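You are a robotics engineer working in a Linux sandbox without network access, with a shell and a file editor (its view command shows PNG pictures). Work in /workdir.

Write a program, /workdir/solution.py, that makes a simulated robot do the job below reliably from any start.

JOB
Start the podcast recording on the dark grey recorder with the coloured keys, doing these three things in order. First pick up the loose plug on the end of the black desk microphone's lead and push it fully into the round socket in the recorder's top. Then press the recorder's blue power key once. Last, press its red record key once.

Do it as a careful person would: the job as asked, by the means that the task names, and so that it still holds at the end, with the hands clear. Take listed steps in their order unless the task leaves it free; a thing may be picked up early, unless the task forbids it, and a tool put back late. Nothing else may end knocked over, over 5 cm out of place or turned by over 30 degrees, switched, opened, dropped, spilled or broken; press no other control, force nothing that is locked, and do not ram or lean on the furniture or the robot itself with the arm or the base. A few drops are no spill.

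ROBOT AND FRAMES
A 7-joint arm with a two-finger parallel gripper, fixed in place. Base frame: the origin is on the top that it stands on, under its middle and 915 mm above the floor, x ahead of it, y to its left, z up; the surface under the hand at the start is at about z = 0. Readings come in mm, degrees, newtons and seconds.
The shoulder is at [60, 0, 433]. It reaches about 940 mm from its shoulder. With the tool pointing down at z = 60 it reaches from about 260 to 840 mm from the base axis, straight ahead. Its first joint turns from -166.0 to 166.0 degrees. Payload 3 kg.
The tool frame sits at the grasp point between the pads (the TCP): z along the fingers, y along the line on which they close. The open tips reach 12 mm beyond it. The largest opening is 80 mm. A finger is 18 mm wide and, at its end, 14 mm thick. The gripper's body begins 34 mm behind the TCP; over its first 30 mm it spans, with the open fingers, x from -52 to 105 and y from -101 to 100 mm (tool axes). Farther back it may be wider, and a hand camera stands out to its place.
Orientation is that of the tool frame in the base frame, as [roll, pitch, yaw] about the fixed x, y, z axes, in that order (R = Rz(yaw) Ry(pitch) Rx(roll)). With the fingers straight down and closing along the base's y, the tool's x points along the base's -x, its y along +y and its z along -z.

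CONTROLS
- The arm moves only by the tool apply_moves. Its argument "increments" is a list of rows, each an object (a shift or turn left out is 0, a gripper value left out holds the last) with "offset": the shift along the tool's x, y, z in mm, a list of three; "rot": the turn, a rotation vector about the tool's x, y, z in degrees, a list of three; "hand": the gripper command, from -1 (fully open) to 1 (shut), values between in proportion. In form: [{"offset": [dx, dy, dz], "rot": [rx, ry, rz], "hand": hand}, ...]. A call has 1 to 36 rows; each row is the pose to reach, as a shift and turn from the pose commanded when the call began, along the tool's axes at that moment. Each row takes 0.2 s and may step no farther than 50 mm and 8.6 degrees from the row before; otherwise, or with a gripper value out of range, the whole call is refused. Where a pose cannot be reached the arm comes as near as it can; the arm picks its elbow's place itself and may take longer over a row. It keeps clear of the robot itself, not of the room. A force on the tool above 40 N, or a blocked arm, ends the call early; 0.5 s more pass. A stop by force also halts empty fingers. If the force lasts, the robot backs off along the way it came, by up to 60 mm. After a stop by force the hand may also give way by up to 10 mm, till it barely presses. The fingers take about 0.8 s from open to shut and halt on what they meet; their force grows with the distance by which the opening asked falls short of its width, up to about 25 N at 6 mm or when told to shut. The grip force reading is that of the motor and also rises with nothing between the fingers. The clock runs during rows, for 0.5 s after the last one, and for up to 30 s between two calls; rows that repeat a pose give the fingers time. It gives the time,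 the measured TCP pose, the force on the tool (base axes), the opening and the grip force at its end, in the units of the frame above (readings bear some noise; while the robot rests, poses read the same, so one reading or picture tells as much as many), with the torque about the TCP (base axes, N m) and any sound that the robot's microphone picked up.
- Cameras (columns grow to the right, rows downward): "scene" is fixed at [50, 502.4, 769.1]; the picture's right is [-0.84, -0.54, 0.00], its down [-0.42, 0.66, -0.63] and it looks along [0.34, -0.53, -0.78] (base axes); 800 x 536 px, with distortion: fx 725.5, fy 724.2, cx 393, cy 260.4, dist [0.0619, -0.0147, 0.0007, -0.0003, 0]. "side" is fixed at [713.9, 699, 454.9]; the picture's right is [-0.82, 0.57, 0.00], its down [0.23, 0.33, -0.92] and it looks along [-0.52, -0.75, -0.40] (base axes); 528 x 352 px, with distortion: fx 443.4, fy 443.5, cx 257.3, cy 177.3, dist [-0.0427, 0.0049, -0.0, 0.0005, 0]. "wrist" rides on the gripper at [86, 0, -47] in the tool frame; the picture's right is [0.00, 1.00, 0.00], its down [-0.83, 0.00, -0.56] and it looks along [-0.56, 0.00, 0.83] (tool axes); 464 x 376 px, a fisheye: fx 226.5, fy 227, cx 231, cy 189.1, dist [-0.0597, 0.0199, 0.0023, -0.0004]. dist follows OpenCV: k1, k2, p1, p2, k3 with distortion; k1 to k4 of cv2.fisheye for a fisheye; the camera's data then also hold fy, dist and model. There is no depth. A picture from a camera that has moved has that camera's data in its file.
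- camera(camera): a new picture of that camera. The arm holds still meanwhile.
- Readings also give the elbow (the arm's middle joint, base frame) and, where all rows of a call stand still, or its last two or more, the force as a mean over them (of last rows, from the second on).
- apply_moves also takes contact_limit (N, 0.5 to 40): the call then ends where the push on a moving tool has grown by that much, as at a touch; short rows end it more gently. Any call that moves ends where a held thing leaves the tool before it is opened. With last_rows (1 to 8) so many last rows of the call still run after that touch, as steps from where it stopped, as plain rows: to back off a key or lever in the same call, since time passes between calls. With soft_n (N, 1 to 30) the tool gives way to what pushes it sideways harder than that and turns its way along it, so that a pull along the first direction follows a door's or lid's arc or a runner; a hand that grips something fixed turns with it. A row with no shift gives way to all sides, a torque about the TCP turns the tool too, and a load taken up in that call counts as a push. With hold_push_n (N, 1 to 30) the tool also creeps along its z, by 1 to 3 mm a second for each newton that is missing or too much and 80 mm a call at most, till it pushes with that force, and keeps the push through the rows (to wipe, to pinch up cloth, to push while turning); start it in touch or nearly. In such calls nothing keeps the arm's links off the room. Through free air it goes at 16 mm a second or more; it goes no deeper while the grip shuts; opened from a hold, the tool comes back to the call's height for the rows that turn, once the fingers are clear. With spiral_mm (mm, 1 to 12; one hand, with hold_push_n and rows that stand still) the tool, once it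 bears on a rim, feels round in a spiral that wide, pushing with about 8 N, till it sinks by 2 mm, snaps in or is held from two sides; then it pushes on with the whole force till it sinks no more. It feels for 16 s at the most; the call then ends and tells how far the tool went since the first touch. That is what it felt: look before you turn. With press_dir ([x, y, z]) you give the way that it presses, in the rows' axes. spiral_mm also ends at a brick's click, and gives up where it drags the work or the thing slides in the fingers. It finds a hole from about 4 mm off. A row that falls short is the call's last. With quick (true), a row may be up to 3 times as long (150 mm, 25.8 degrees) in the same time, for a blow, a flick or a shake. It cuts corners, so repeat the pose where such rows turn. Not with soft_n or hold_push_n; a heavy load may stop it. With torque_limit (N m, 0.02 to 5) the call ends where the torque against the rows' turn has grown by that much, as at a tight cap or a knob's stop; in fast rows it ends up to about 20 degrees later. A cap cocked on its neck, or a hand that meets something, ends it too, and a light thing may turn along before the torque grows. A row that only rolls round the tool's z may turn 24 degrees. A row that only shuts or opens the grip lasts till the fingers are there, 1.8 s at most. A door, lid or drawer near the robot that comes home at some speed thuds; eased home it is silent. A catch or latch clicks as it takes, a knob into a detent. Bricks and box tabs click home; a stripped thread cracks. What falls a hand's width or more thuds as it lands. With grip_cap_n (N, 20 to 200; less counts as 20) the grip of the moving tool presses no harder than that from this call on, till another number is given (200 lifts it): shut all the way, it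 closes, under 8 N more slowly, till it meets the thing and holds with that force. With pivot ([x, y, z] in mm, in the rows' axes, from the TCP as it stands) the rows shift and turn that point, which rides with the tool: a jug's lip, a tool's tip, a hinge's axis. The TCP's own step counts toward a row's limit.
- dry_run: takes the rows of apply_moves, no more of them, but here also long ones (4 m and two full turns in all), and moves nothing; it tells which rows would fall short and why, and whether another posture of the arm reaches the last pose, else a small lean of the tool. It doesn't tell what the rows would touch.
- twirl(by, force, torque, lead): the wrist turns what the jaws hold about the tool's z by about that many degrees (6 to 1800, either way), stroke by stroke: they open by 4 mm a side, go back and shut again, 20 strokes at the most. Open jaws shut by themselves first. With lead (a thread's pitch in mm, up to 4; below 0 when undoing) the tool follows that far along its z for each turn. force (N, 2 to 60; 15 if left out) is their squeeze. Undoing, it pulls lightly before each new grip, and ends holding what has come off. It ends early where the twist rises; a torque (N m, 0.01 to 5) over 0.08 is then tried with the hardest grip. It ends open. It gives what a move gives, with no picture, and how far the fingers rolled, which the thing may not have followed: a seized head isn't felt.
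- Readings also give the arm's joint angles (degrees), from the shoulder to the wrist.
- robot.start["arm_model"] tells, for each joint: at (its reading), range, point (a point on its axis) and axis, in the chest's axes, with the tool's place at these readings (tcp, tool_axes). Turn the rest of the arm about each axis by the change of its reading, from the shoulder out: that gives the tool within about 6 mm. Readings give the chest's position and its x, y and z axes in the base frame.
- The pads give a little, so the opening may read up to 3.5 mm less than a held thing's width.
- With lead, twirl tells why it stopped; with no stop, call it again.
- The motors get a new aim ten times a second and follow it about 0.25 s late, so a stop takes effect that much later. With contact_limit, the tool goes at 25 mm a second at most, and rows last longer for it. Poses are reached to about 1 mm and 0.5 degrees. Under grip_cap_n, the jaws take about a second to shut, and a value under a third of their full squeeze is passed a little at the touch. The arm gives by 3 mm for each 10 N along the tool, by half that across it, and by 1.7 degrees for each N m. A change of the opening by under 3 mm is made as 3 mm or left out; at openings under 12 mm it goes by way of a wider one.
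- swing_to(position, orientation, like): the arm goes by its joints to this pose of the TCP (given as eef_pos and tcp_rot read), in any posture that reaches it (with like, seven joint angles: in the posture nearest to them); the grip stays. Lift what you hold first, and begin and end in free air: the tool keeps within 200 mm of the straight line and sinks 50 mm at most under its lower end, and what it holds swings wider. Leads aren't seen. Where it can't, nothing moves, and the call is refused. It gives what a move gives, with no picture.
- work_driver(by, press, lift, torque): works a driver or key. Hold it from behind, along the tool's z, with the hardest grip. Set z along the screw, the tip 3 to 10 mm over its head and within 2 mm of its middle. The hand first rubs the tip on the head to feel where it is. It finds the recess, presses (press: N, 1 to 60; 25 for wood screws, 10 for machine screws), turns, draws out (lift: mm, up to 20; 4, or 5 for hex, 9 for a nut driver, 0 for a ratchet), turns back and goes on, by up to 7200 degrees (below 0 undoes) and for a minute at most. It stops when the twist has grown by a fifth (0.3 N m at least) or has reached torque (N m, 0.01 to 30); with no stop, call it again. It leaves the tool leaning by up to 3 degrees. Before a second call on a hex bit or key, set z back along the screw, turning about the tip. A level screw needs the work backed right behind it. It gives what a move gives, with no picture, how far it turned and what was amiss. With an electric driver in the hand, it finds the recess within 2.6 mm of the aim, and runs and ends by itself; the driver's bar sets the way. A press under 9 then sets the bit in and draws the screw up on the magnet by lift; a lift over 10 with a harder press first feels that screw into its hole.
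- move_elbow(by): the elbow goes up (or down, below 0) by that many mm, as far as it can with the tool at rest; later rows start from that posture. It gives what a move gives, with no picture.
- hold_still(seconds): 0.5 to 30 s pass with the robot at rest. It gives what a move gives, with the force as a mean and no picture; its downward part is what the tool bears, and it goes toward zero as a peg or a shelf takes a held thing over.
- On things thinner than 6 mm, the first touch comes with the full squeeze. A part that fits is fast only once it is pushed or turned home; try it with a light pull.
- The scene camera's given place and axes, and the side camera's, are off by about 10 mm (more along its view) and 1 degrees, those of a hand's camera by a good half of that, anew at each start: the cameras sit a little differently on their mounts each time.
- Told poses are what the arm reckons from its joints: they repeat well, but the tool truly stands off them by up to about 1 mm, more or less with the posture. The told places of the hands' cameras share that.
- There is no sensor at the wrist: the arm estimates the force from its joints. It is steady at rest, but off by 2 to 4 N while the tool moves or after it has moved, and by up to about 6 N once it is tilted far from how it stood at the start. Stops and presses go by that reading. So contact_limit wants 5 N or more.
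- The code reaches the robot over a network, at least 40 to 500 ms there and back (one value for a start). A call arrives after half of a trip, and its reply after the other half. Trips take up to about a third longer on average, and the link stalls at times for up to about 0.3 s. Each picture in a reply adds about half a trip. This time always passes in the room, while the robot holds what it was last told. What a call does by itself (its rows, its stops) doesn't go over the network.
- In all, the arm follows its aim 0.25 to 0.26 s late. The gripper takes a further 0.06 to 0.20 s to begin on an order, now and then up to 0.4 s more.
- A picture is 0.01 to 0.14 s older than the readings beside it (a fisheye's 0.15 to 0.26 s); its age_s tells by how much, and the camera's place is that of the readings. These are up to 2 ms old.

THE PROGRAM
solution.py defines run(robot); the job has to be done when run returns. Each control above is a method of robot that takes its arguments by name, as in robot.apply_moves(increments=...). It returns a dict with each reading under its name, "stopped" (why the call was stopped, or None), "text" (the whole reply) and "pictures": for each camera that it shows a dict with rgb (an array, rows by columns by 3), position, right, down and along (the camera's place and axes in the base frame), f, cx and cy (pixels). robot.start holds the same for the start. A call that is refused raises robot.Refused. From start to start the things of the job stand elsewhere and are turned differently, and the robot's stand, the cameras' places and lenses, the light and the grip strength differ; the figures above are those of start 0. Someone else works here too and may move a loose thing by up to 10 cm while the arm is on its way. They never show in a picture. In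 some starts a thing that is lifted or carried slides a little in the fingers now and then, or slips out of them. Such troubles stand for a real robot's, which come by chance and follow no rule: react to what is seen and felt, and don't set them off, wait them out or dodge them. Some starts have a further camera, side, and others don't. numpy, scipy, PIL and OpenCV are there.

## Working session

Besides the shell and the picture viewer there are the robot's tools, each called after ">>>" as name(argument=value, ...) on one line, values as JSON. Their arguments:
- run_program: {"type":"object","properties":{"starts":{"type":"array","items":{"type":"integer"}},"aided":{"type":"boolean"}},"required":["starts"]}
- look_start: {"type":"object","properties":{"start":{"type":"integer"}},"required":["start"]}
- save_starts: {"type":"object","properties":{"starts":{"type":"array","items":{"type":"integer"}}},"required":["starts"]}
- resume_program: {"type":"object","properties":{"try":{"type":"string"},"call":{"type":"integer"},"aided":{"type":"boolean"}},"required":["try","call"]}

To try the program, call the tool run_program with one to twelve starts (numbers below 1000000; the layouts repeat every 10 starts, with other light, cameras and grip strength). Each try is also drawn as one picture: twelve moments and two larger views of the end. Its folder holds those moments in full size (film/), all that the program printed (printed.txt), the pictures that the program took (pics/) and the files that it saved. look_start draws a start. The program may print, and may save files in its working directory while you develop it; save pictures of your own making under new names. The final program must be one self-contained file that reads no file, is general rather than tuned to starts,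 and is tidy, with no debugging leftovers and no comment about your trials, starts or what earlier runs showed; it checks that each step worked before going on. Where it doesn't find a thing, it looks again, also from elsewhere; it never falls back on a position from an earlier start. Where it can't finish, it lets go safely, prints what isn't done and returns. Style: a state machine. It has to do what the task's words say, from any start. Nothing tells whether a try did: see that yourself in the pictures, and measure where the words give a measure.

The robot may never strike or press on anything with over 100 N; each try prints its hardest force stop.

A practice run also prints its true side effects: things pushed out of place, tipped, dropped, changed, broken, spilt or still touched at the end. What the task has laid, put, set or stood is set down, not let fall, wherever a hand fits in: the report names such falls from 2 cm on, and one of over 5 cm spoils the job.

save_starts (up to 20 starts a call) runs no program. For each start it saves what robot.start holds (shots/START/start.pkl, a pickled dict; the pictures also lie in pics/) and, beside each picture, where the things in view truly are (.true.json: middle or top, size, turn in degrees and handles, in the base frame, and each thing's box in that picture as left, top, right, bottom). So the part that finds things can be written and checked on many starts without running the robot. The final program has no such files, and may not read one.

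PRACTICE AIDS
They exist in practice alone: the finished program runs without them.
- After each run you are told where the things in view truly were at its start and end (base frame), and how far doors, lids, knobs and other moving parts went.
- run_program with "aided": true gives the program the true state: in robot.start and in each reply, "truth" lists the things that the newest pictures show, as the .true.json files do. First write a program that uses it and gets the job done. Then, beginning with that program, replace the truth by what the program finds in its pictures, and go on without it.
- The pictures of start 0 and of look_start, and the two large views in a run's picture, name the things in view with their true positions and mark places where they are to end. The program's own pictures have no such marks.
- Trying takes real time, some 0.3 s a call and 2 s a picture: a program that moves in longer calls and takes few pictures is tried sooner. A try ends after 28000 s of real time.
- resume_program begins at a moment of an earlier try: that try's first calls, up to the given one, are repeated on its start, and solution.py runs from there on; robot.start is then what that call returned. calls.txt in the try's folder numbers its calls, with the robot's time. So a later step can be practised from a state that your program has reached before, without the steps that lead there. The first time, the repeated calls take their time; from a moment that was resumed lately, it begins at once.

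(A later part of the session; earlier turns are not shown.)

>>> run_program(starts=[40,42,44,45,46,47,48,49], aided=true)

```text
start 40: the program ran to its end; ended at 124 s after 67 calls; force stops 0; side effects: none; picture: runs/010_start40/film.png
truly, at the start (base frame, mm): microphone plug middle [283.0, 266.0, 25.0], turned 177.0 degrees; podcast recorder middle [467.0, 142.0, 30.0], turned -135.0 degrees; recorder power key middle [387.0, 87.0, 44.0], slid to -0.0 (shut 0.0, open 2.0); record key middle [414.0, 173.0, 44.0], slid to -0.0 (shut 0.0, open 2.0); foam windscreen middle [279.0, -3.0, 212.0], turned -135.0 degrees; desk microphone middle [279.0, -3.0, 108.0], turned -135.0 degrees; lid middle [566.0, -170.0, 210.0], turned -135.0 degrees; bench disinfectant jar lid middle [467.0, -254.0, 256.0], turned -135.0 degrees; play key middle [357.0, 117.0, 44.0], slid to -0.0 (shut 0.0, open 2.0); stop key middle [385.0, 145.0, 44.0], slid to -0.0 (shut 0.0, open 2.0); erase key middle [443.0, 144.0, 44.0], slid to -0.0 (shut 0.0, open 2.0); desk microphone cord middle [313.0, 100.0, 23.0]; water bottle middle [566.0, -170.0, 107.0], turned -135.0 degrees; bench disinfectant jar middle [467.0, -254.0, 118.0], turned -135.0 degrees; radio fader middle [455.0, 217.0, 51.0], slid to 0.0 (shut 0.0, open 70.0); glass middle [329.0, -201.0, 46.0], turned -135.0 degrees
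truly, at the end (base frame, mm): microphone plug middle [568.0, 165.0, 71.0], turned -150.0 degrees; podcast recorder middle [467.0, 142.0, 30.0], turned -135.0 degrees; recorder power key middle [387.0, 87.0, 44.0], slid to -0.0 (shut 0.0, open 2.0); record key middle [414.0, 173.0, 44.0], slid to -0.0 (shut 0.0, open 2.0); radio fader middle [455.0, 217.0, 51.0], slid to 0.0 (shut 0.0, open 70.0); erase key middle [443.0, 144.0, 44.0], slid to -0.0 (shut 0.0, open 2.0); stop key middle [385.0, 145.0, 44.0], slid to -0.0 (shut 0.0, open 2.0); desk microphone cord middle [437.0, 70.0, 57.0]; play key middle [357.0, 117.0, 44.0], slid to -0.0 (shut 0.0, open 2.0); desk fader middle [486.0, 249.0, 51.0], slid to 0.0 (shut 0.0, open 70.0); foam windscreen middle [279.0, -3.0, 212.0], turned -135.0 degrees; desk microphone middle [279.0, -3.0, 108.0], turned -135.0 degrees; lid middle [566.0, -170.0, 210.0], turned -135.0 degrees; podcast recorder cord middle [643.0, -31.0, 20.0]; water bottle middle [566.0, -170.0, 107.0], turned -135.0 degrees; tool cabinet top drawer middle [273.0, 144.0, -150.0], slid to 0.0 (shut 0.0, open 430.0)
truly, parts that move: recorder power key slides from 0 (shut) to 2 (open) mm: -0 at the start, -0 to -0 on the way, -0 at the end; record key slides from 0 (shut) to 2 (open) mm: -0 at the start, -0 to -0 on the way, -0 at the end; play key slides from 0 (shut) to 2 (open) mm: -0 at the start, -0 to -0 on the way, -0 at the end; stop key slides from 0 (shut) to 2 (open) mm: -0 at the start, -0 to -0 on the way, -0 at the end; erase key slides from 0 (shut) to 2 (open) mm: -0 at the start, -0 to -0 on the way, -0 at the end; radio fader slides from 0 (shut) to 70 (open) mm: 0 at the start, 0 to 0 on the way, 0 at the end; desk fader slides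 from 0 (shut) to 70 (open) mm: 0 at the start, 0 to 0 on the way, 0 at the end; tool cabinet top drawer slides from 0 (shut) to 430 (open) mm: 0 at the start, 0 to 0 on the way, 0 at the end
The microphone is plugged in, and the power key and the record key have each been pressed once.

start 42: the program ran to its end; ended at 128 s after 67 calls; force stops 0; side effects: none; picture: runs/010_start42/film.png
truly, at the start (base frame, mm): microphone plug middle [252.0, 213.0, 25.0], turned 45.0 degrees; podcast recorder middle [467.0, 141.0, 30.0], turned -135.0 degrees; recorder power key middle [387.0, 87.0, 44.0], slid to -0.0 (shut 0.0, open 2.0); record key middle [414.0, 173.0, 44.0], slid to -0.0 (shut 0.0, open 2.0); foam windscreen middle [279.0, -4.0, 212.0], turned -135.0 degrees; lid middle [566.0, -170.0, 210.0], turned -135.0 degrees; bench disinfectant jar lid middle [467.0, -255.0, 256.0], turned -135.0 degrees; desk microphone middle [279.0, -4.0, 108.0], turned -135.0 degrees; desk microphone cord middle [350.0, 87.0, 45.0]; water bottle middle [566.0, -170.0, 107.0], turned -135.0 degrees; bench disinfectant jar middle [467.0, -255.0, 118.0], turned -135.0 degrees; play key middle [357.0, 117.0, 44.0], slid to -0.0 (shut 0.0, open 2.0); stop key middle [385.0, 145.0, 44.0], slid to -0.0 (shut 0.0, open 2.0); erase key middle [443.0, 144.0, 44.0], slid to -0.0 (shut 0.0, open 2.0); glass middle [329.0, -202.0, 46.0], turned -135.0 degrees; styling gel jar pump middle [363.0, -356.0, 162.0], slid to -0.0 (shut 0.0, open 14.0)
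truly, at the end (base frame, mm): microphone plug middle [569.0, 166.0, 70.0], turned -52.0 degrees; podcast recorder middle [467.0, 141.0, 30.0], turned -135.0 degrees; recorder power key middle [387.0, 87.0, 44.0], slid to -0.0 (shut 0.0, open 2.0); record key middle [414.0, 173.0, 44.0], slid to -0.0 (shut 0.0, open 2.0); radio fader middle [455.0, 217.0, 51.0], slid to 0.0 (shut 0.0, open 70.0); erase key middle [443.0, 144.0, 44.0], slid to -0.0 (shut 0.0, open 2.0); stop key middle [385.0, 145.0, 44.0], slid to -0.0 (shut 0.0, open 2.0); play key middle [357.0, 117.0, 44.0], slid to -0.0 (shut 0.0, open 2.0); desk fader middle [487.0, 249.0, 51.0], slid to 0.0 (shut 0.0, open 70.0); foam windscreen middle [279.0, -4.0, 212.0], turned -135.0 degrees; desk microphone cord middle [486.0, 17.0, 53.0]; desk microphone middle [279.0, -4.0, 108.0], turned -135.0 degrees; lid middle [566.0, -170.0, 210.0], turned -135.0 degrees; podcast recorder cord middle [643.0, -31.0, 20.0]; water bottle middle [566.0, -170.0, 107.0], turned -135.0 degrees; podcast recorder plug middle [734.0, -98.0, 130.0], turned -135.0 degrees
truly, parts that move: recorder power key slides from 0 (shut) to 2 (open) mm: -0 at the start, -0 to -0 on the way, -0 at the end; record key slides from 0 (shut) to 2 (open) mm: -0 at the start, -0 to -0 on the way, -0 at the end; play key slides from 0 (shut) to 2 (open) mm: -0 at the start, -0 to -0 on the way, -0 at the end; stop key slides from 0 (shut) to 2 (open) mm: -0 at the start, -0 to -0 on the way, -0 at the end; erase key slides from 0 (shut) to 2 (open) mm: -0 at the start, -0 to -0 on the way, -0 at the end; styling gel jar pump slides from 0 (shut) to 14 (open) mm: -0 at the start, -0 to -0 on the way, -0 at the end; radio fader slides from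 0 (shut) to 70 (open) mm: 0 at the start, 0 to 0 on the way, 0 at the end; desk fader slides from 0 (shut) to 70 (open) mm: 0 at the start, 0 to 0 on the way, 0 at the end
The microphone is plugged in, and the power key and the record key have each been pressed once.

start 44: the program ran to its end; ended at 120 s after 67 calls; force stops 0; side effects: none; picture: runs/010_start44/film.png
truly, at the start (base frame, mm): microphone plug middle [288.0, 227.0, 25.0], turned 51.0 degrees; podcast recorder middle [502.0, 106.0, 30.0], turned -135.0 degrees; recorder power key middle [422.0, 52.0, 44.0], slid to -0.0 (shut 0.0, open 2.0); record key middle [449.0, 138.0, 44.0], slid to -0.0 (shut 0.0, open 2.0); foam windscreen middle [315.0, -39.0, 212.0], turned -135.0 degrees; bench disinfectant jar lid middle [502.0, -290.0, 256.0], turned -135.0 degrees; lid middle [601.0, -205.0, 210.0], turned -135.0 degrees; desk microphone middle [315.0, -39.0, 108.0], turned -135.0 degrees; desk microphone cord middle [371.0, 76.0, 44.0]; play key middle [392.0, 81.0, 44.0], slid to -0.0 (shut 0.0, open 2.0); stop key middle [421.0, 110.0, 44.0], slid to -0.0 (shut 0.0, open 2.0); erase key middle [479.0, 108.0, 44.0], slid to -0.0 (shut 0.0, open 2.0); firm hold hairspray middle [424.0, -353.0, 574.0], turned -135.0 degrees; bench disinfectant jar middle [502.0, -290.0, 118.0], turned -135.0 degrees; water bottle middle [601.0, -205.0, 107.0], turned -135.0 degrees; green spray bottle trigger middle [143.0, -250.0, 190.0], turned to -0.0 degrees (shut 0.0, open 20.0)
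truly, at the end (base frame, mm): microphone plug middle [605.0, 130.0, 71.0], turned -55.0 degrees; podcast recorder middle [502.0, 106.0, 30.0], turned -135.0 degrees; recorder power key middle [422.0, 52.0, 44.0], slid to -0.0 (shut 0.0, open 2.0); record key middle [449.0, 138.0, 44.0], slid to -0.0 (shut 0.0, open 2.0); radio fader middle [490.0, 182.0, 51.0], slid to 0.0 (shut 0.0, open 70.0); erase key middle [479.0, 108.0, 44.0], slid to -0.0 (shut 0.0, open 2.0); stop key middle [421.0, 110.0, 44.0], slid to -0.0 (shut 0.0, open 2.0); play key middle [392.0, 81.0, 44.0], slid to -0.0 (shut 0.0, open 2.0); desk fader middle [522.0, 214.0, 51.0], slid to 0.0 (shut 0.0, open 70.0); desk microphone cord middle [495.0, 22.0, 55.0]; foam windscreen middle [315.0, -39.0, 212.0], turned -135.0 degrees; desk microphone middle [315.0, -39.0, 108.0], turned -135.0 degrees; lid middle [601.0, -205.0, 210.0], turned -135.0 degrees; podcast recorder cord middle [679.0, -66.0, 20.0]; water bottle middle [601.0, -205.0, 107.0], turned -135.0 degrees; tool cabinet top drawer middle [308.0, 109.0, -150.0], slid to 0.0 (shut 0.0, open 430.0)
truly, parts that move: recorder power key slides from 0 (shut) to 2 (open) mm: -0 at the start, -0 to -0 on the way, -0 at the end; record key slides from 0 (shut) to 2 (open) mm: -0 at the start, -0 to -0 on the way, -0 at the end; play key slides from 0 (shut) to 2 (open) mm: -0 at the start, -0 to -0 on the way, -0 at the end; stop key slides from 0 (shut) to 2 (open) mm: -0 at the start, -0 to -0 on the way, -0 at the end; erase key slides from 0 (shut) to 2 (open) mm: -0 at the start, -0 to -0 on the way, -0 at the end; green spray bottle trigger turns from 0 (shut) to 20 (open) degrees: -0 at the start, -0 to -0 on the way, -0 at the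 end; radio fader slides from 0 (shut) to 70 (open) mm: 0 at the start, 0 to 0 on the way, 0 at the end; desk fader slides from 0 (shut) to 70 (open) mm: 0 at the start, 0 to 0 on the way, 0 at the end
The microphone is plugged in, and the power key and the record key have each been pressed once.

start 45: the program ran to its end; ended at 112 s after 67 calls; force stops 0; side effects: none; picture: runs/010_start45/film.png
truly, at the start (base frame, mm): microphone plug middle [297.0, 409.0, 25.0], turned 39.0 degrees; podcast recorder middle [643.0, 248.0, 30.0], turned -135.0 degrees; recorder power key middle [564.0, 193.0, 44.0], slid to -0.0 (shut 0.0, open 2.0); record key middle [590.0, 279.0, 44.0], slid to -0.0 (shut 0.0, open 2.0); foam windscreen middle [456.0, 103.0, 212.0], turned -135.0 degrees; bench disinfectant jar lid middle [643.0, -148.0, 256.0], turned -135.0 degrees; green spray bottle trigger middle [284.0, -109.0, 190.0], turned to -0.0 degrees (shut 0.0, open 20.0); desk microphone middle [456.0, 103.0, 108.0], turned -135.0 degrees; neck brush middle [371.0, -124.0, 65.0], turned -135.0 degrees; styling gel jar pump middle [540.0, -250.0, 162.0], slid to -0.0 (shut 0.0, open 14.0); glass middle [506.0, -95.0, 46.0], turned -135.0 degrees; lid middle [742.0, -63.0, 210.0], turned -135.0 degrees; bench disinfectant jar middle [643.0, -148.0, 118.0], turned -135.0 degrees; cutting comb middle [364.0, -11.0, 2.0], turned -45.0 degrees; water bottle middle [742.0, -63.0, 107.0], turned -135.0 degrees; styling gel jar middle [548.0, -258.0, 69.0], turned -135.0 degrees
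truly, at the end (base frame, mm): microphone plug middle [746.0, 272.0, 70.0], turned -21.0 degrees; podcast recorder middle [643.0, 248.0, 30.0], turned -135.0 degrees; recorder power key middle [564.0, 193.0, 44.0], slid to -0.0 (shut 0.0, open 2.0); record key middle [590.0, 279.0, 44.0], slid to -0.0 (shut 0.0, open 2.0); radio fader middle [631.0, 323.0, 51.0], slid to 0.0 (shut 0.0, open 70.0); erase key middle [620.0, 250.0, 44.0], slid to -0.0 (shut 0.0, open 2.0); stop key middle [562.0, 251.0, 44.0], slid to -0.0 (shut 0.0, open 2.0); desk microphone cord middle [592.0, 185.0, 60.0]; play key middle [534.0, 223.0, 44.0], slid to -0.0 (shut 0.0, open 2.0); desk fader middle [663.0, 355.0, 51.0], slid to 0.0 (shut 0.0, open 70.0); foam windscreen middle [456.0, 103.0, 212.0], turned -135.0 degrees; desk microphone middle [456.0, 103.0, 108.0], turned -135.0 degrees; lid middle [742.0, -63.0, 210.0], turned -135.0 degrees; podcast recorder cord middle [820.0, 75.0, 20.0]; water bottle middle [742.0, -63.0, 107.0], turned -135.0 degrees; tool cabinet top drawer middle [450.0, 251.0, -150.0], slid to 0.0 (shut 0.0, open 430.0)
truly, parts that move: recorder power key slides from 0 (shut) to 2 (open) mm: -0 at the start, -0 to -0 on the way, -0 at the end; record key slides from 0 (shut) to 2 (open) mm: -0 at the start, -0 to -0 on the way, -0 at the end; green spray bottle trigger turns from 0 (shut) to 20 (open) degrees: -0 at the start, -0 to -0 on the way, -0 at the end; styling gel jar pump slides from 0 (shut) to 14 (open) mm: -0 at the start, -0 to -0 on the way, -0 at the end; radio fader slides from 0 (shut) to 70 (open) mm: 0 at the start, 0 to 0 on the way, 0 at the end; desk fader slides from 0 (shut) to 70 (open) mm: 0 at the start, 0 to 0 on the way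, 0 at the end; stop key slides from 0 (shut) to 2 (open) mm: -0 at the start, -0 to -0 on the way, -0 at the end; erase key slides from 0 (shut) to 2 (open) mm: -0 at the start, -0 to -0 on the way, -0 at the end
The microphone is plugged in, and the power key and the record key have each been pressed once.

start 46: the program ran to its end; ended at 220 s after 107 calls; force stops 0; side effects: none; picture: runs/010_start46/film.png
truly, at the start (base frame, mm): microphone plug middle [336.0, 211.0, 25.0], turned 69.0 degrees; podcast recorder middle [431.0, 35.0, 30.0], turned -135.0 degrees; recorder power key middle [351.0, -19.0, 44.0], slid to -0.0 (shut 0.0, open 2.0); record key middle [378.0, 67.0, 44.0], slid to -0.0 (shut 0.0, open 2.0); foam windscreen middle [244.0, -110.0, 212.0], turned -135.0 degrees; lid middle [530.0, -276.0, 210.0], turned -135.0 degrees; bench disinfectant jar lid middle [431.0, -361.0, 256.0], turned -135.0 degrees; shop pomade tin middle [446.0, -318.0, 491.0], turned -135.0 degrees; desk microphone middle [244.0, -110.0, 108.0], turned -135.0 degrees; shop pomade tin lid middle [446.0, -318.0, 500.0], turned -135.0 degrees; desk microphone cord middle [341.0, 17.0, 52.0]; play key middle [322.0, 11.0, 44.0], slid to -0.0 (shut 0.0, open 2.0); disinfectant refill bottle middle [566.0, -212.0, 576.0], turned -135.0 degrees; erase key middle [408.0, 38.0, 44.0], slid to -0.0 (shut 0.0, open 2.0); stop key middle [350.0, 39.0, 44.0], slid to -0.0 (shut 0.0, open 2.0); water bottle middle [530.0, -276.0, 107.0], turned -135.0 degrees
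truly, at the end (base frame, mm): microphone plug middle [534.0, 60.0, 70.0], turned -2.0 degrees; podcast recorder middle [431.0, 35.0, 30.0], turned -135.0 degrees; recorder power key middle [351.0, -19.0, 44.0], slid to -0.0 (shut 0.0, open 2.0); record key middle [378.0, 67.0, 44.0], slid to -0.0 (shut 0.0, open 2.0); radio fader middle [419.0, 111.0, 51.0], slid to 0.0 (shut 0.0, open 70.0); desk microphone cord middle [395.0, -33.0, 69.0]; erase key middle [408.0, 38.0, 44.0], slid to -0.0 (shut 0.0, open 2.0); stop key middle [350.0, 39.0, 44.0], slid to -0.0 (shut 0.0, open 2.0); play key middle [322.0, 11.0, 44.0], slid to -0.0 (shut 0.0, open 2.0); desk fader middle [451.0, 143.0, 51.0], slid to 0.0 (shut 0.0, open 70.0); foam windscreen middle [244.0, -110.0, 212.0], turned -135.0 degrees; desk microphone middle [244.0, -110.0, 108.0], turned -135.0 degrees; lid middle [530.0, -276.0, 210.0], turned -135.0 degrees; podcast recorder cord middle [608.0, -137.0, 20.0]; water bottle middle [530.0, -276.0, 107.0], turned -135.0 degrees; tool cabinet top drawer middle [237.0, 38.0, -150.0], slid to 0.0 (shut 0.0, open 430.0)
truly, parts that move: recorder power key slides from 0 (shut) to 2 (open) mm: -0 at the start, -0 to -0 on the way, -0 at the end; record key slides from 0 (shut) to 2 (open) mm: -0 at the start, -0 to -0 on the way, -0 at the end; play key slides from 0 (shut) to 2 (open) mm: -0 at the start, -0 to -0 on the way, -0 at the end; erase key slides from 0 (shut) to 2 (open) mm: -0 at the start, -0 to -0 on the way, -0 at the end; stop key slides from 0 (shut) to 2 (open) mm: -0 at the start, -0 to -0 on the way, -0 at the end; radio fader slides from 0 (shut) to 70 (open) mm: 0 at the start, 0 to 0 on the way, 0 at the end; desk fader slides from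 0 (shut) to 70 (open) mm: 0 at the start, 0 to 0 on the way, 0 at the end; tool cabinet top drawer slides from 0 (shut) to 430 (open) mm: 0 at the start, 0 to 0 on the way, 0 at the end
Interrupted in carry: there is no free way
Interrupted in recover: stopped in row 4: the held thing left the tool; the commanded pose is now the measured one
The microphone is plugged in, and the power key and the record key have each been pressed once.

start 47: the program ran to its end; ended at 120 s after 69 calls; force stops 0; side effects: none; picture: runs/010_start47/film.png
truly, at the start (base frame, mm): microphone plug middle [240.0, 165.0, 25.0], turned -167.0 degrees; podcast recorder middle [431.0, 35.0, 30.0], turned -135.0 degrees; recorder power key middle [351.0, -19.0, 44.0], slid to -0.0 (shut 0.0, open 2.0); record key middle [378.0, 67.0, 44.0], slid to -0.0 (shut 0.0, open 2.0); radio fader middle [419.0, 111.0, 51.0], slid to 0.0 (shut 0.0, open 70.0); desk fader middle [451.0, 143.0, 51.0], slid to 0.0 (shut 0.0, open 70.0); erase key middle [408.0, 38.0, 44.0], slid to -0.0 (shut 0.0, open 2.0); stop key middle [350.0, 39.0, 44.0], slid to -0.0 (shut 0.0, open 2.0); play key middle [322.0, 11.0, 44.0], slid to -0.0 (shut 0.0, open 2.0); foam windscreen middle [244.0, -110.0, 212.0], turned -135.0 degrees; desk microphone cord middle [277.0, -6.0, 23.0]; lid middle [530.0, -276.0, 210.0], turned -135.0 degrees; mirror light switch middle [789.0, -110.0, 285.0], turned to 8.0 degrees (shut -8.0, open 8.0); desk microphone middle [244.0, -110.0, 108.0], turned -135.0 degrees; podcast recorder cord middle [608.0, -137.0, 20.0]; podcast recorder plug middle [699.0, -204.0, 130.0], turned -135.0 degrees
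truly, at the end (base frame, mm): microphone plug middle [534.0, 60.0, 70.0], turned -145.0 degrees; podcast recorder middle [431.0, 35.0, 30.0], turned -135.0 degrees; recorder power key middle [351.0, -19.0, 44.0], slid to -0.0 (shut 0.0, open 2.0); record key middle [378.0, 67.0, 44.0], slid to -0.0 (shut 0.0, open 2.0); radio fader middle [419.0, 111.0, 51.0], slid to 0.0 (shut 0.0, open 70.0); erase key middle [408.0, 38.0, 44.0], slid to -0.0 (shut 0.0, open 2.0); stop key middle [350.0, 39.0, 44.0], slid to -0.0 (shut 0.0, open 2.0); desk microphone cord middle [401.0, -33.0, 58.0]; play key middle [322.0, 11.0, 44.0], slid to -0.0 (shut 0.0, open 2.0); desk fader middle [451.0, 143.0, 51.0], slid to 0.0 (shut 0.0, open 70.0); foam windscreen middle [244.0, -109.0, 212.0], turned -134.0 degrees; desk microphone middle [244.0, -109.0, 108.0], turned -134.0 degrees; lid middle [530.0, -276.0, 210.0], turned -135.0 degrees; podcast recorder cord middle [608.0, -137.0, 20.0]; water bottle middle [530.0, -276.0, 107.0], turned -135.0 degrees; tool cabinet top drawer middle [237.0, 38.0, -150.0], slid to 0.0 (shut 0.0, open 430.0)
truly, parts that move: recorder power key slides from 0 (shut) to 2 (open) mm: -0 at the start, -0 to -0 on the way, -0 at the end; record key slides from 0 (shut) to 2 (open) mm: -0 at the start, -0 to -0 on the way, -0 at the end; radio fader slides from 0 (shut) to 70 (open) mm: 0 at the start, 0 to 0 on the way, 0 at the end; desk fader slides from 0 (shut) to 70 (open) mm: 0 at the start, 0 to 0 on the way, 0 at the end; erase key slides from 0 (shut) to 2 (open) mm: -0 at the start, -0 to -0 on the way, -0 at the end; stop key slides from 0 (shut) to 2 (open) mm: -0 at the start, -0 to -0 on the way, -0 at the end; play key slides from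 0 (shut) to 2 (open) mm: -0 at the start, -0 to -0 on the way, -0 at the end; mirror light switch turns from -8 (shut) to 8 (open) degrees: 8 at the start, 8 to 8 on the way, 8 at the end
The microphone is plugged in, and the power key and the record key have each been pressed once.

start 48: the program ran to its end; ended at 233 s after 140 calls; force stops 0; side effects: none; picture: runs/010_start48/film.png
truly, at the start (base frame, mm): microphone plug middle [64.0, 460.0, 25.0], turned -1.0 degrees; podcast recorder middle [230.0, 330.0, 30.0], turned -90.0 degrees; recorder power key middle [212.0, 235.0, 44.0], slid to -0.0 (shut 0.0, open 2.0); record key middle [170.0, 315.0, 44.0], slid to -0.0 (shut 0.0, open 2.0)
truly, at the end (base frame, mm): microphone plug middle [285.0, 420.0, 70.0], turned -12.0 degrees; podcast recorder middle [230.0, 330.0, 30.0], turned -90.0 degrees; recorder power key middle [212.0, 235.0, 44.0], slid to -0.0 (shut 0.0, open 2.0); record key middle [170.0, 315.0, 44.0], slid to -0.0 (shut 0.0, open 2.0); radio fader middle [168.0, 375.0, 51.0], slid to 0.0 (shut 0.0, open 70.0); erase key middle [212.0, 315.0, 44.0], slid to -0.0 (shut 0.0, open 2.0); stop key middle [170.0, 275.0, 44.0], slid to -0.0 (shut 0.0, open 2.0); play key middle [170.0, 235.0, 44.0], slid to -0.0 (shut 0.0, open 2.0); desk fader middle [168.0, 420.0, 51.0], slid to 0.0 (shut 0.0, open 70.0); foam windscreen middle [200.0, 95.0, 212.0], turned -90.0 degrees; desk microphone cord middle [331.0, 267.0, 39.0]; desk microphone middle [200.0, 95.0, 108.0], turned -90.0 degrees; lid middle [520.0, 180.0, 210.0], turned -90.0 degrees; podcast recorder cord middle [477.0, 333.0, 20.0]; water bottle middle [520.0, 180.0, 107.0], turned -90.0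 degrees; tool cabinet top drawer middle [91.0, 195.0, -150.0], slid to 0.0 (shut 0.0, open 430.0)
truly, parts that move: recorder power key slides from 0 (shut) to 2 (open) mm: -0 at the start, -0 to -0 on the way, -0 at the end; record key slides from 0 (shut) to 2 (open) mm: -0 at the start, -0 to -0 on the way, -0 at the end; radio fader slides from 0 (shut) to 70 (open) mm: 0 at the start, 0 to 0 on the way, 0 at the end; desk fader slides from 0 (shut) to 70 (open) mm: 0 at the start, 0 to 0 on the way, 0 at the end; stop key slides from 0 (shut) to 2 (open) mm: -0 at the start, -0 to -0 on the way, -0 at the end; erase key slides from 0 (shut) to 2 (open) mm: -0 at the start, -0 to -0 on the way, -0 at the end; play key slides from 0 (shut) to 2 (open) mm: -0 at the start, -0 to -0 on the way, -0 at the end; tool cabinet top drawer slides from 0 (shut) to 430 (open) mm: 0 at the start, 0 to 0 on the way, 0 at the end
Interrupted in lift: stopped in row 7: the held thing left the tool; the commanded pose is now the measured one
Interrupted in lift: stopped in row 7: the held thing left the tool; the commanded pose is now the measured one
The microphone is plugged in, and the power key and the record key have each been pressed once.

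start 49: the program ran to its end; ended at 97 s after 58 calls; force stops 0; side effects: none; picture: runs/010_start49/film.png
truly, at the start (base frame, mm): microphone plug middle [476.0, 99.0, 68.0], turned -166.0 degrees; podcast recorder middle [431.0, 35.0, 30.0], turned -135.0 degrees; recorder power key middle [351.0, -19.0, 44.0], slid to -0.0 (shut 0.0, open 2.0); record key middle [378.0, 67.0, 44.0], slid to -0.0 (shut 0.0, open 2.0); desk fader middle [451.0, 143.0, 51.0], slid to 0.0 (shut 0.0, open 70.0); radio fader middle [419.0, 111.0, 51.0], slid to 0.0 (shut 0.0, open 70.0); erase key middle [408.0, 38.0, 44.0], slid to -0.0 (shut 0.0, open 2.0); stop key middle [350.0, 39.0, 44.0], slid to -0.0 (shut 0.0, open 2.0); foam windscreen middle [244.0, -110.0, 212.0], turned -135.0 degrees; play key middle [322.0, 11.0, 44.0], slid to -0.0 (shut 0.0, open 2.0); desk microphone cord middle [406.0, -64.0, 55.0]; mirror light switch middle [789.0, -110.0, 285.0], turned to 8.0 degrees (shut -8.0, open 8.0); desk microphone middle [244.0, -110.0, 108.0], turned -135.0 degrees; disinfectant refill bottle middle [566.0, -212.0, 576.0], turned -135.0 degrees; lid middle [530.0, -276.0, 210.0], turned -135.0 degrees
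truly, at the end (base frame, mm): microphone plug middle [534.0, 60.0, 70.0], turned -129.0 degrees; podcast recorder middle [431.0, 35.0, 30.0], turned -135.0 degrees; recorder power key middle [351.0, -19.0, 44.0], slid to -0.0 (shut 0.0, open 2.0); record key middle [378.0, 67.0, 44.0], slid to -0.0 (shut 0.0, open 2.0); radio fader middle [419.0, 111.0, 51.0], slid to 0.0 (shut 0.0, open 70.0); erase key middle [408.0, 38.0, 44.0], slid to -0.0 (shut 0.0, open 2.0); stop key middle [350.0, 39.0, 44.0], slid to -0.0 (shut 0.0, open 2.0); play key middle [322.0, 11.0, 44.0], slid to -0.0 (shut 0.0, open 2.0); desk fader middle [451.0, 143.0, 51.0], slid to 0.0 (shut 0.0, open 70.0); foam windscreen middle [244.0, -110.0, 212.0], turned -135.0 degrees; desk microphone cord middle [440.0, -92.0, 43.0]; desk microphone middle [244.0, -110.0, 108.0], turned -135.0 degrees; lid middle [530.0, -276.0, 210.0], turned -135.0 degrees; podcast recorder cord middle [608.0, -137.0, 20.0]; water bottle middle [530.0, -276.0, 107.0], turned -135.0 degrees; tool cabinet top drawer middle [237.0, 38.0, -150.0], slid to 0.0 (shut 0.0, open 430.0)
truly, parts that move: recorder power key slides from 0 (shut) to 2 (open) mm: -0 at the start, -0 to -0 on the way, -0 at the end; record key slides from 0 (shut) to 2 (open) mm: -0 at the start, -0 to -0 on the way, -0 at the end; desk fader slides from 0 (shut) to 70 (open) mm: 0 at the start, 0 to 0 on the way, 0 at the end; radio fader slides from 0 (shut) to 70 (open) mm: 0 at the start, 0 to 0 on the way, 0 at the end; erase key slides from 0 (shut) to 2 (open) mm: -0 at the start, -0 to -0 on the way, -0 at the end; stop key slides from 0 (shut) to 2 (open) mm: -0 at the start, -0 to -0 on the way, -0 at the end; play key slides from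 0 (shut) to 2 (open) mm: -0 at the start, -0 to -0 on the way, -0 at the end; mirror light switch turns from -8 (shut) to 8 (open) degrees: 8 at the start, 8 to 8 on the way, 8 at the end
The microphone is plugged in, and the power key and the record key have each been pressed once.
```

```bash
cd /workdir && python3 sm.py 40 42 44 45 46 47 48 49
```

```text
40 find_recorder survey find inspect[1.66(q0.87 d0.64 l0.94)] grasp[dark0.77 near-152 far-117 head-172] lift[pitch11 foot[-9.  -0.3 34. ] q0.90 err[-1.6 -0.8  0.8] tilt0/4] carry aim[pitch9 foot[-9.5  0.  34.7] q0.76 err[-2.8 -0.   2. ] tilt15/9] insert[z46 tilt5 snap] release check power[click] record[click] finish
42 find_recorder survey find inspect[1.92(q0.94 d1.00 l0.97)] grasp[dark0.90 near32 far0 head2] lift[pitch17 foot[-10.5   0.6  32.2] q0.88 err[-2.6  0.6  1.8] tilt4/2] carry aim[pitch16 foot[-10.1   0.5  32.1] q1.00 err[-2.8  0.1  1.3] tilt18/16] insert[z45 tilt1 snap] release check power[click] record[click] finish
44 find_recorder survey find inspect[1.86(q0.88 d1.00 l0.97)] grasp[dark0.82 near22 far-15 head42] lift[pitch2 foot[-8.6 -1.1 35.1] q0.96 err[-2.6 -1.4  1.2] tilt2/4] carry aim[pitch5 foot[-9.4 -1.2 34.7] q0.91 err[-1.7 -1.6  0.3] tilt6/5] insert[z46 tilt5 snap] release check power[click] record[click] finish
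45 find_recorder survey find inspect[1.89(q0.93 d0.98 l0.95)] grasp[dark0.81 near-22 far-47 head-3] lift[pitch14 foot[-10.9  -0.9  33.1] q0.86 err[-1.4 -1.4 -0.4] tilt3/2] carry aim[pitch20 foot[-14.2  -1.   32.5] q0.88 err[-1.4 -0.8  0.4] tilt21/20] insert[z45 tilt2 snap] release check power[click] record[click] finish
46 find_recorder survey find inspect[1.67(q0.84 d0.84 l0.81)] grasp[dark0.76 near-32 far-67 head-13] lift[pitch19 foot[-11.3   0.7  31.9] q0.89 err[-2.5  0.7  1.2] tilt4/3] carry[EXC NoWay('there is no free way')] recover[EXC Blocked('stopped in row 4: the held thing left the tool;] recover survey find inspect[1.80(q0.98 d0.90 l0.74)] grasp[dark1.00 near-53 far-74 head-2] lift[pitch47 foot[-23.7   0.6  23.1] q0.68 err[0.1 0.9 0.3] tilt49/51] carry aim[pitch47 foot[-20.3   0.6  24. ] q0.68 err[3.3 0.8 0.4] tilt40/47] insert[z45 tilt0 snap] release check power[click] record[click] finish
47 find_recorder survey find inspect[1.65(q0.74 d0.88 l0.95)] grasp[dark0.86 near-142 far-112 head-162] lift[pitch23 foot[-15.8  -0.8  30.7] q0.83 err[-3.3 -0.8 -0.1] tilt1/2] carry aim[pitch24 foot[-16.1  -0.7  31. ] q1.00 err[-3.5 -1.4 -0.1] tilt25/24] insert[z45 tilt0 snap] release check power[click] record[click] finish
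48 find_recorder survey find inspect[1.47(q0.90 d0.63 l0.52)] grasp[dark0.87 near-27 far-51 head-8] lift[pitch15 foot[-8.4  0.3 31.4] q0.00 err[ 29.2  -6.9 -42.5] tilt15/4 EXC Blocked('stopped in row 7: the held thing left the tool;] recover survey find inspect[1.79(q0.88 d0.94 l0.88)] grasp[dark0.83 near-18 far-30 head2] lift[pitch15 foot[-8.6  0.7 32. ] q0.00 err[ 24.6   5.2 -40.6] tilt7/1 EXC Blocked('stopped in row 7: the held thing left the tool;] recover survey find inspect[1.75(q0.81 d0.97 l0.90)] grasp[dark0.92 near-14 far-35 head4] lift[pitch13 foot[-8.   1.2 34.3] q0.85 err[-1.1  1.3  1. ] tilt10/8] carry aim[pitch15 foot[-8.   1.1 34.2] q0.96 err[-0.4  1.6  1.2] tilt16/15] insert[z45 tilt1 snap] release check power[click] record[click] finish
49 find_recorder survey find inspect[1.64(q0.81 d0.94 l0.70)] grasp[dark0.83 near-154 far-126 head-174] lift[pitch15 foot[-9.9  0.1 31.9] q0.82 err[-3.7 -0.1  1. ] tilt2/1] carry aim[pitch15 foot[-10.7   0.   32.6] q1.00 err[-4.3  0.4  1.5] tilt16/15] insert[z45 tilt1 snap] release check power[click] record[click] finish
```

```bash
cd /workdir; ls; wc -l src/*.py; cat build.sh
```

```text
build.sh
camlib.py
dev
lib0.py
mont.py
pics
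rep.py
runs
shots
sm.py
solution.py
src
src_v1
start0
t1.py
t10.py
t11.py
t12.py
t13.py
t14.py
t15.py
t16.py
t2.py
t3.py
t4.py
t5.py
t6.py
t7.py
t8.py
t9.py
view
  140 src/1_head.py
  408 src/2_vision.py
  330 src/3_arm.py
  432 src/4_job.py
 1310 total
#!/bin/bash
cd /workdir
cat src/1_head.py > solution.py; printf '\n\n' >> solution.py; cat src/2_vision.py src/3_arm.py src/4_job.py >> solution.py
if [ "$1" = dev ]; then cat dev/helpers.py dev/harness.py >> solution.py; fi
python3 -c "import ast;ast.parse(open('solution.py').read())"
```

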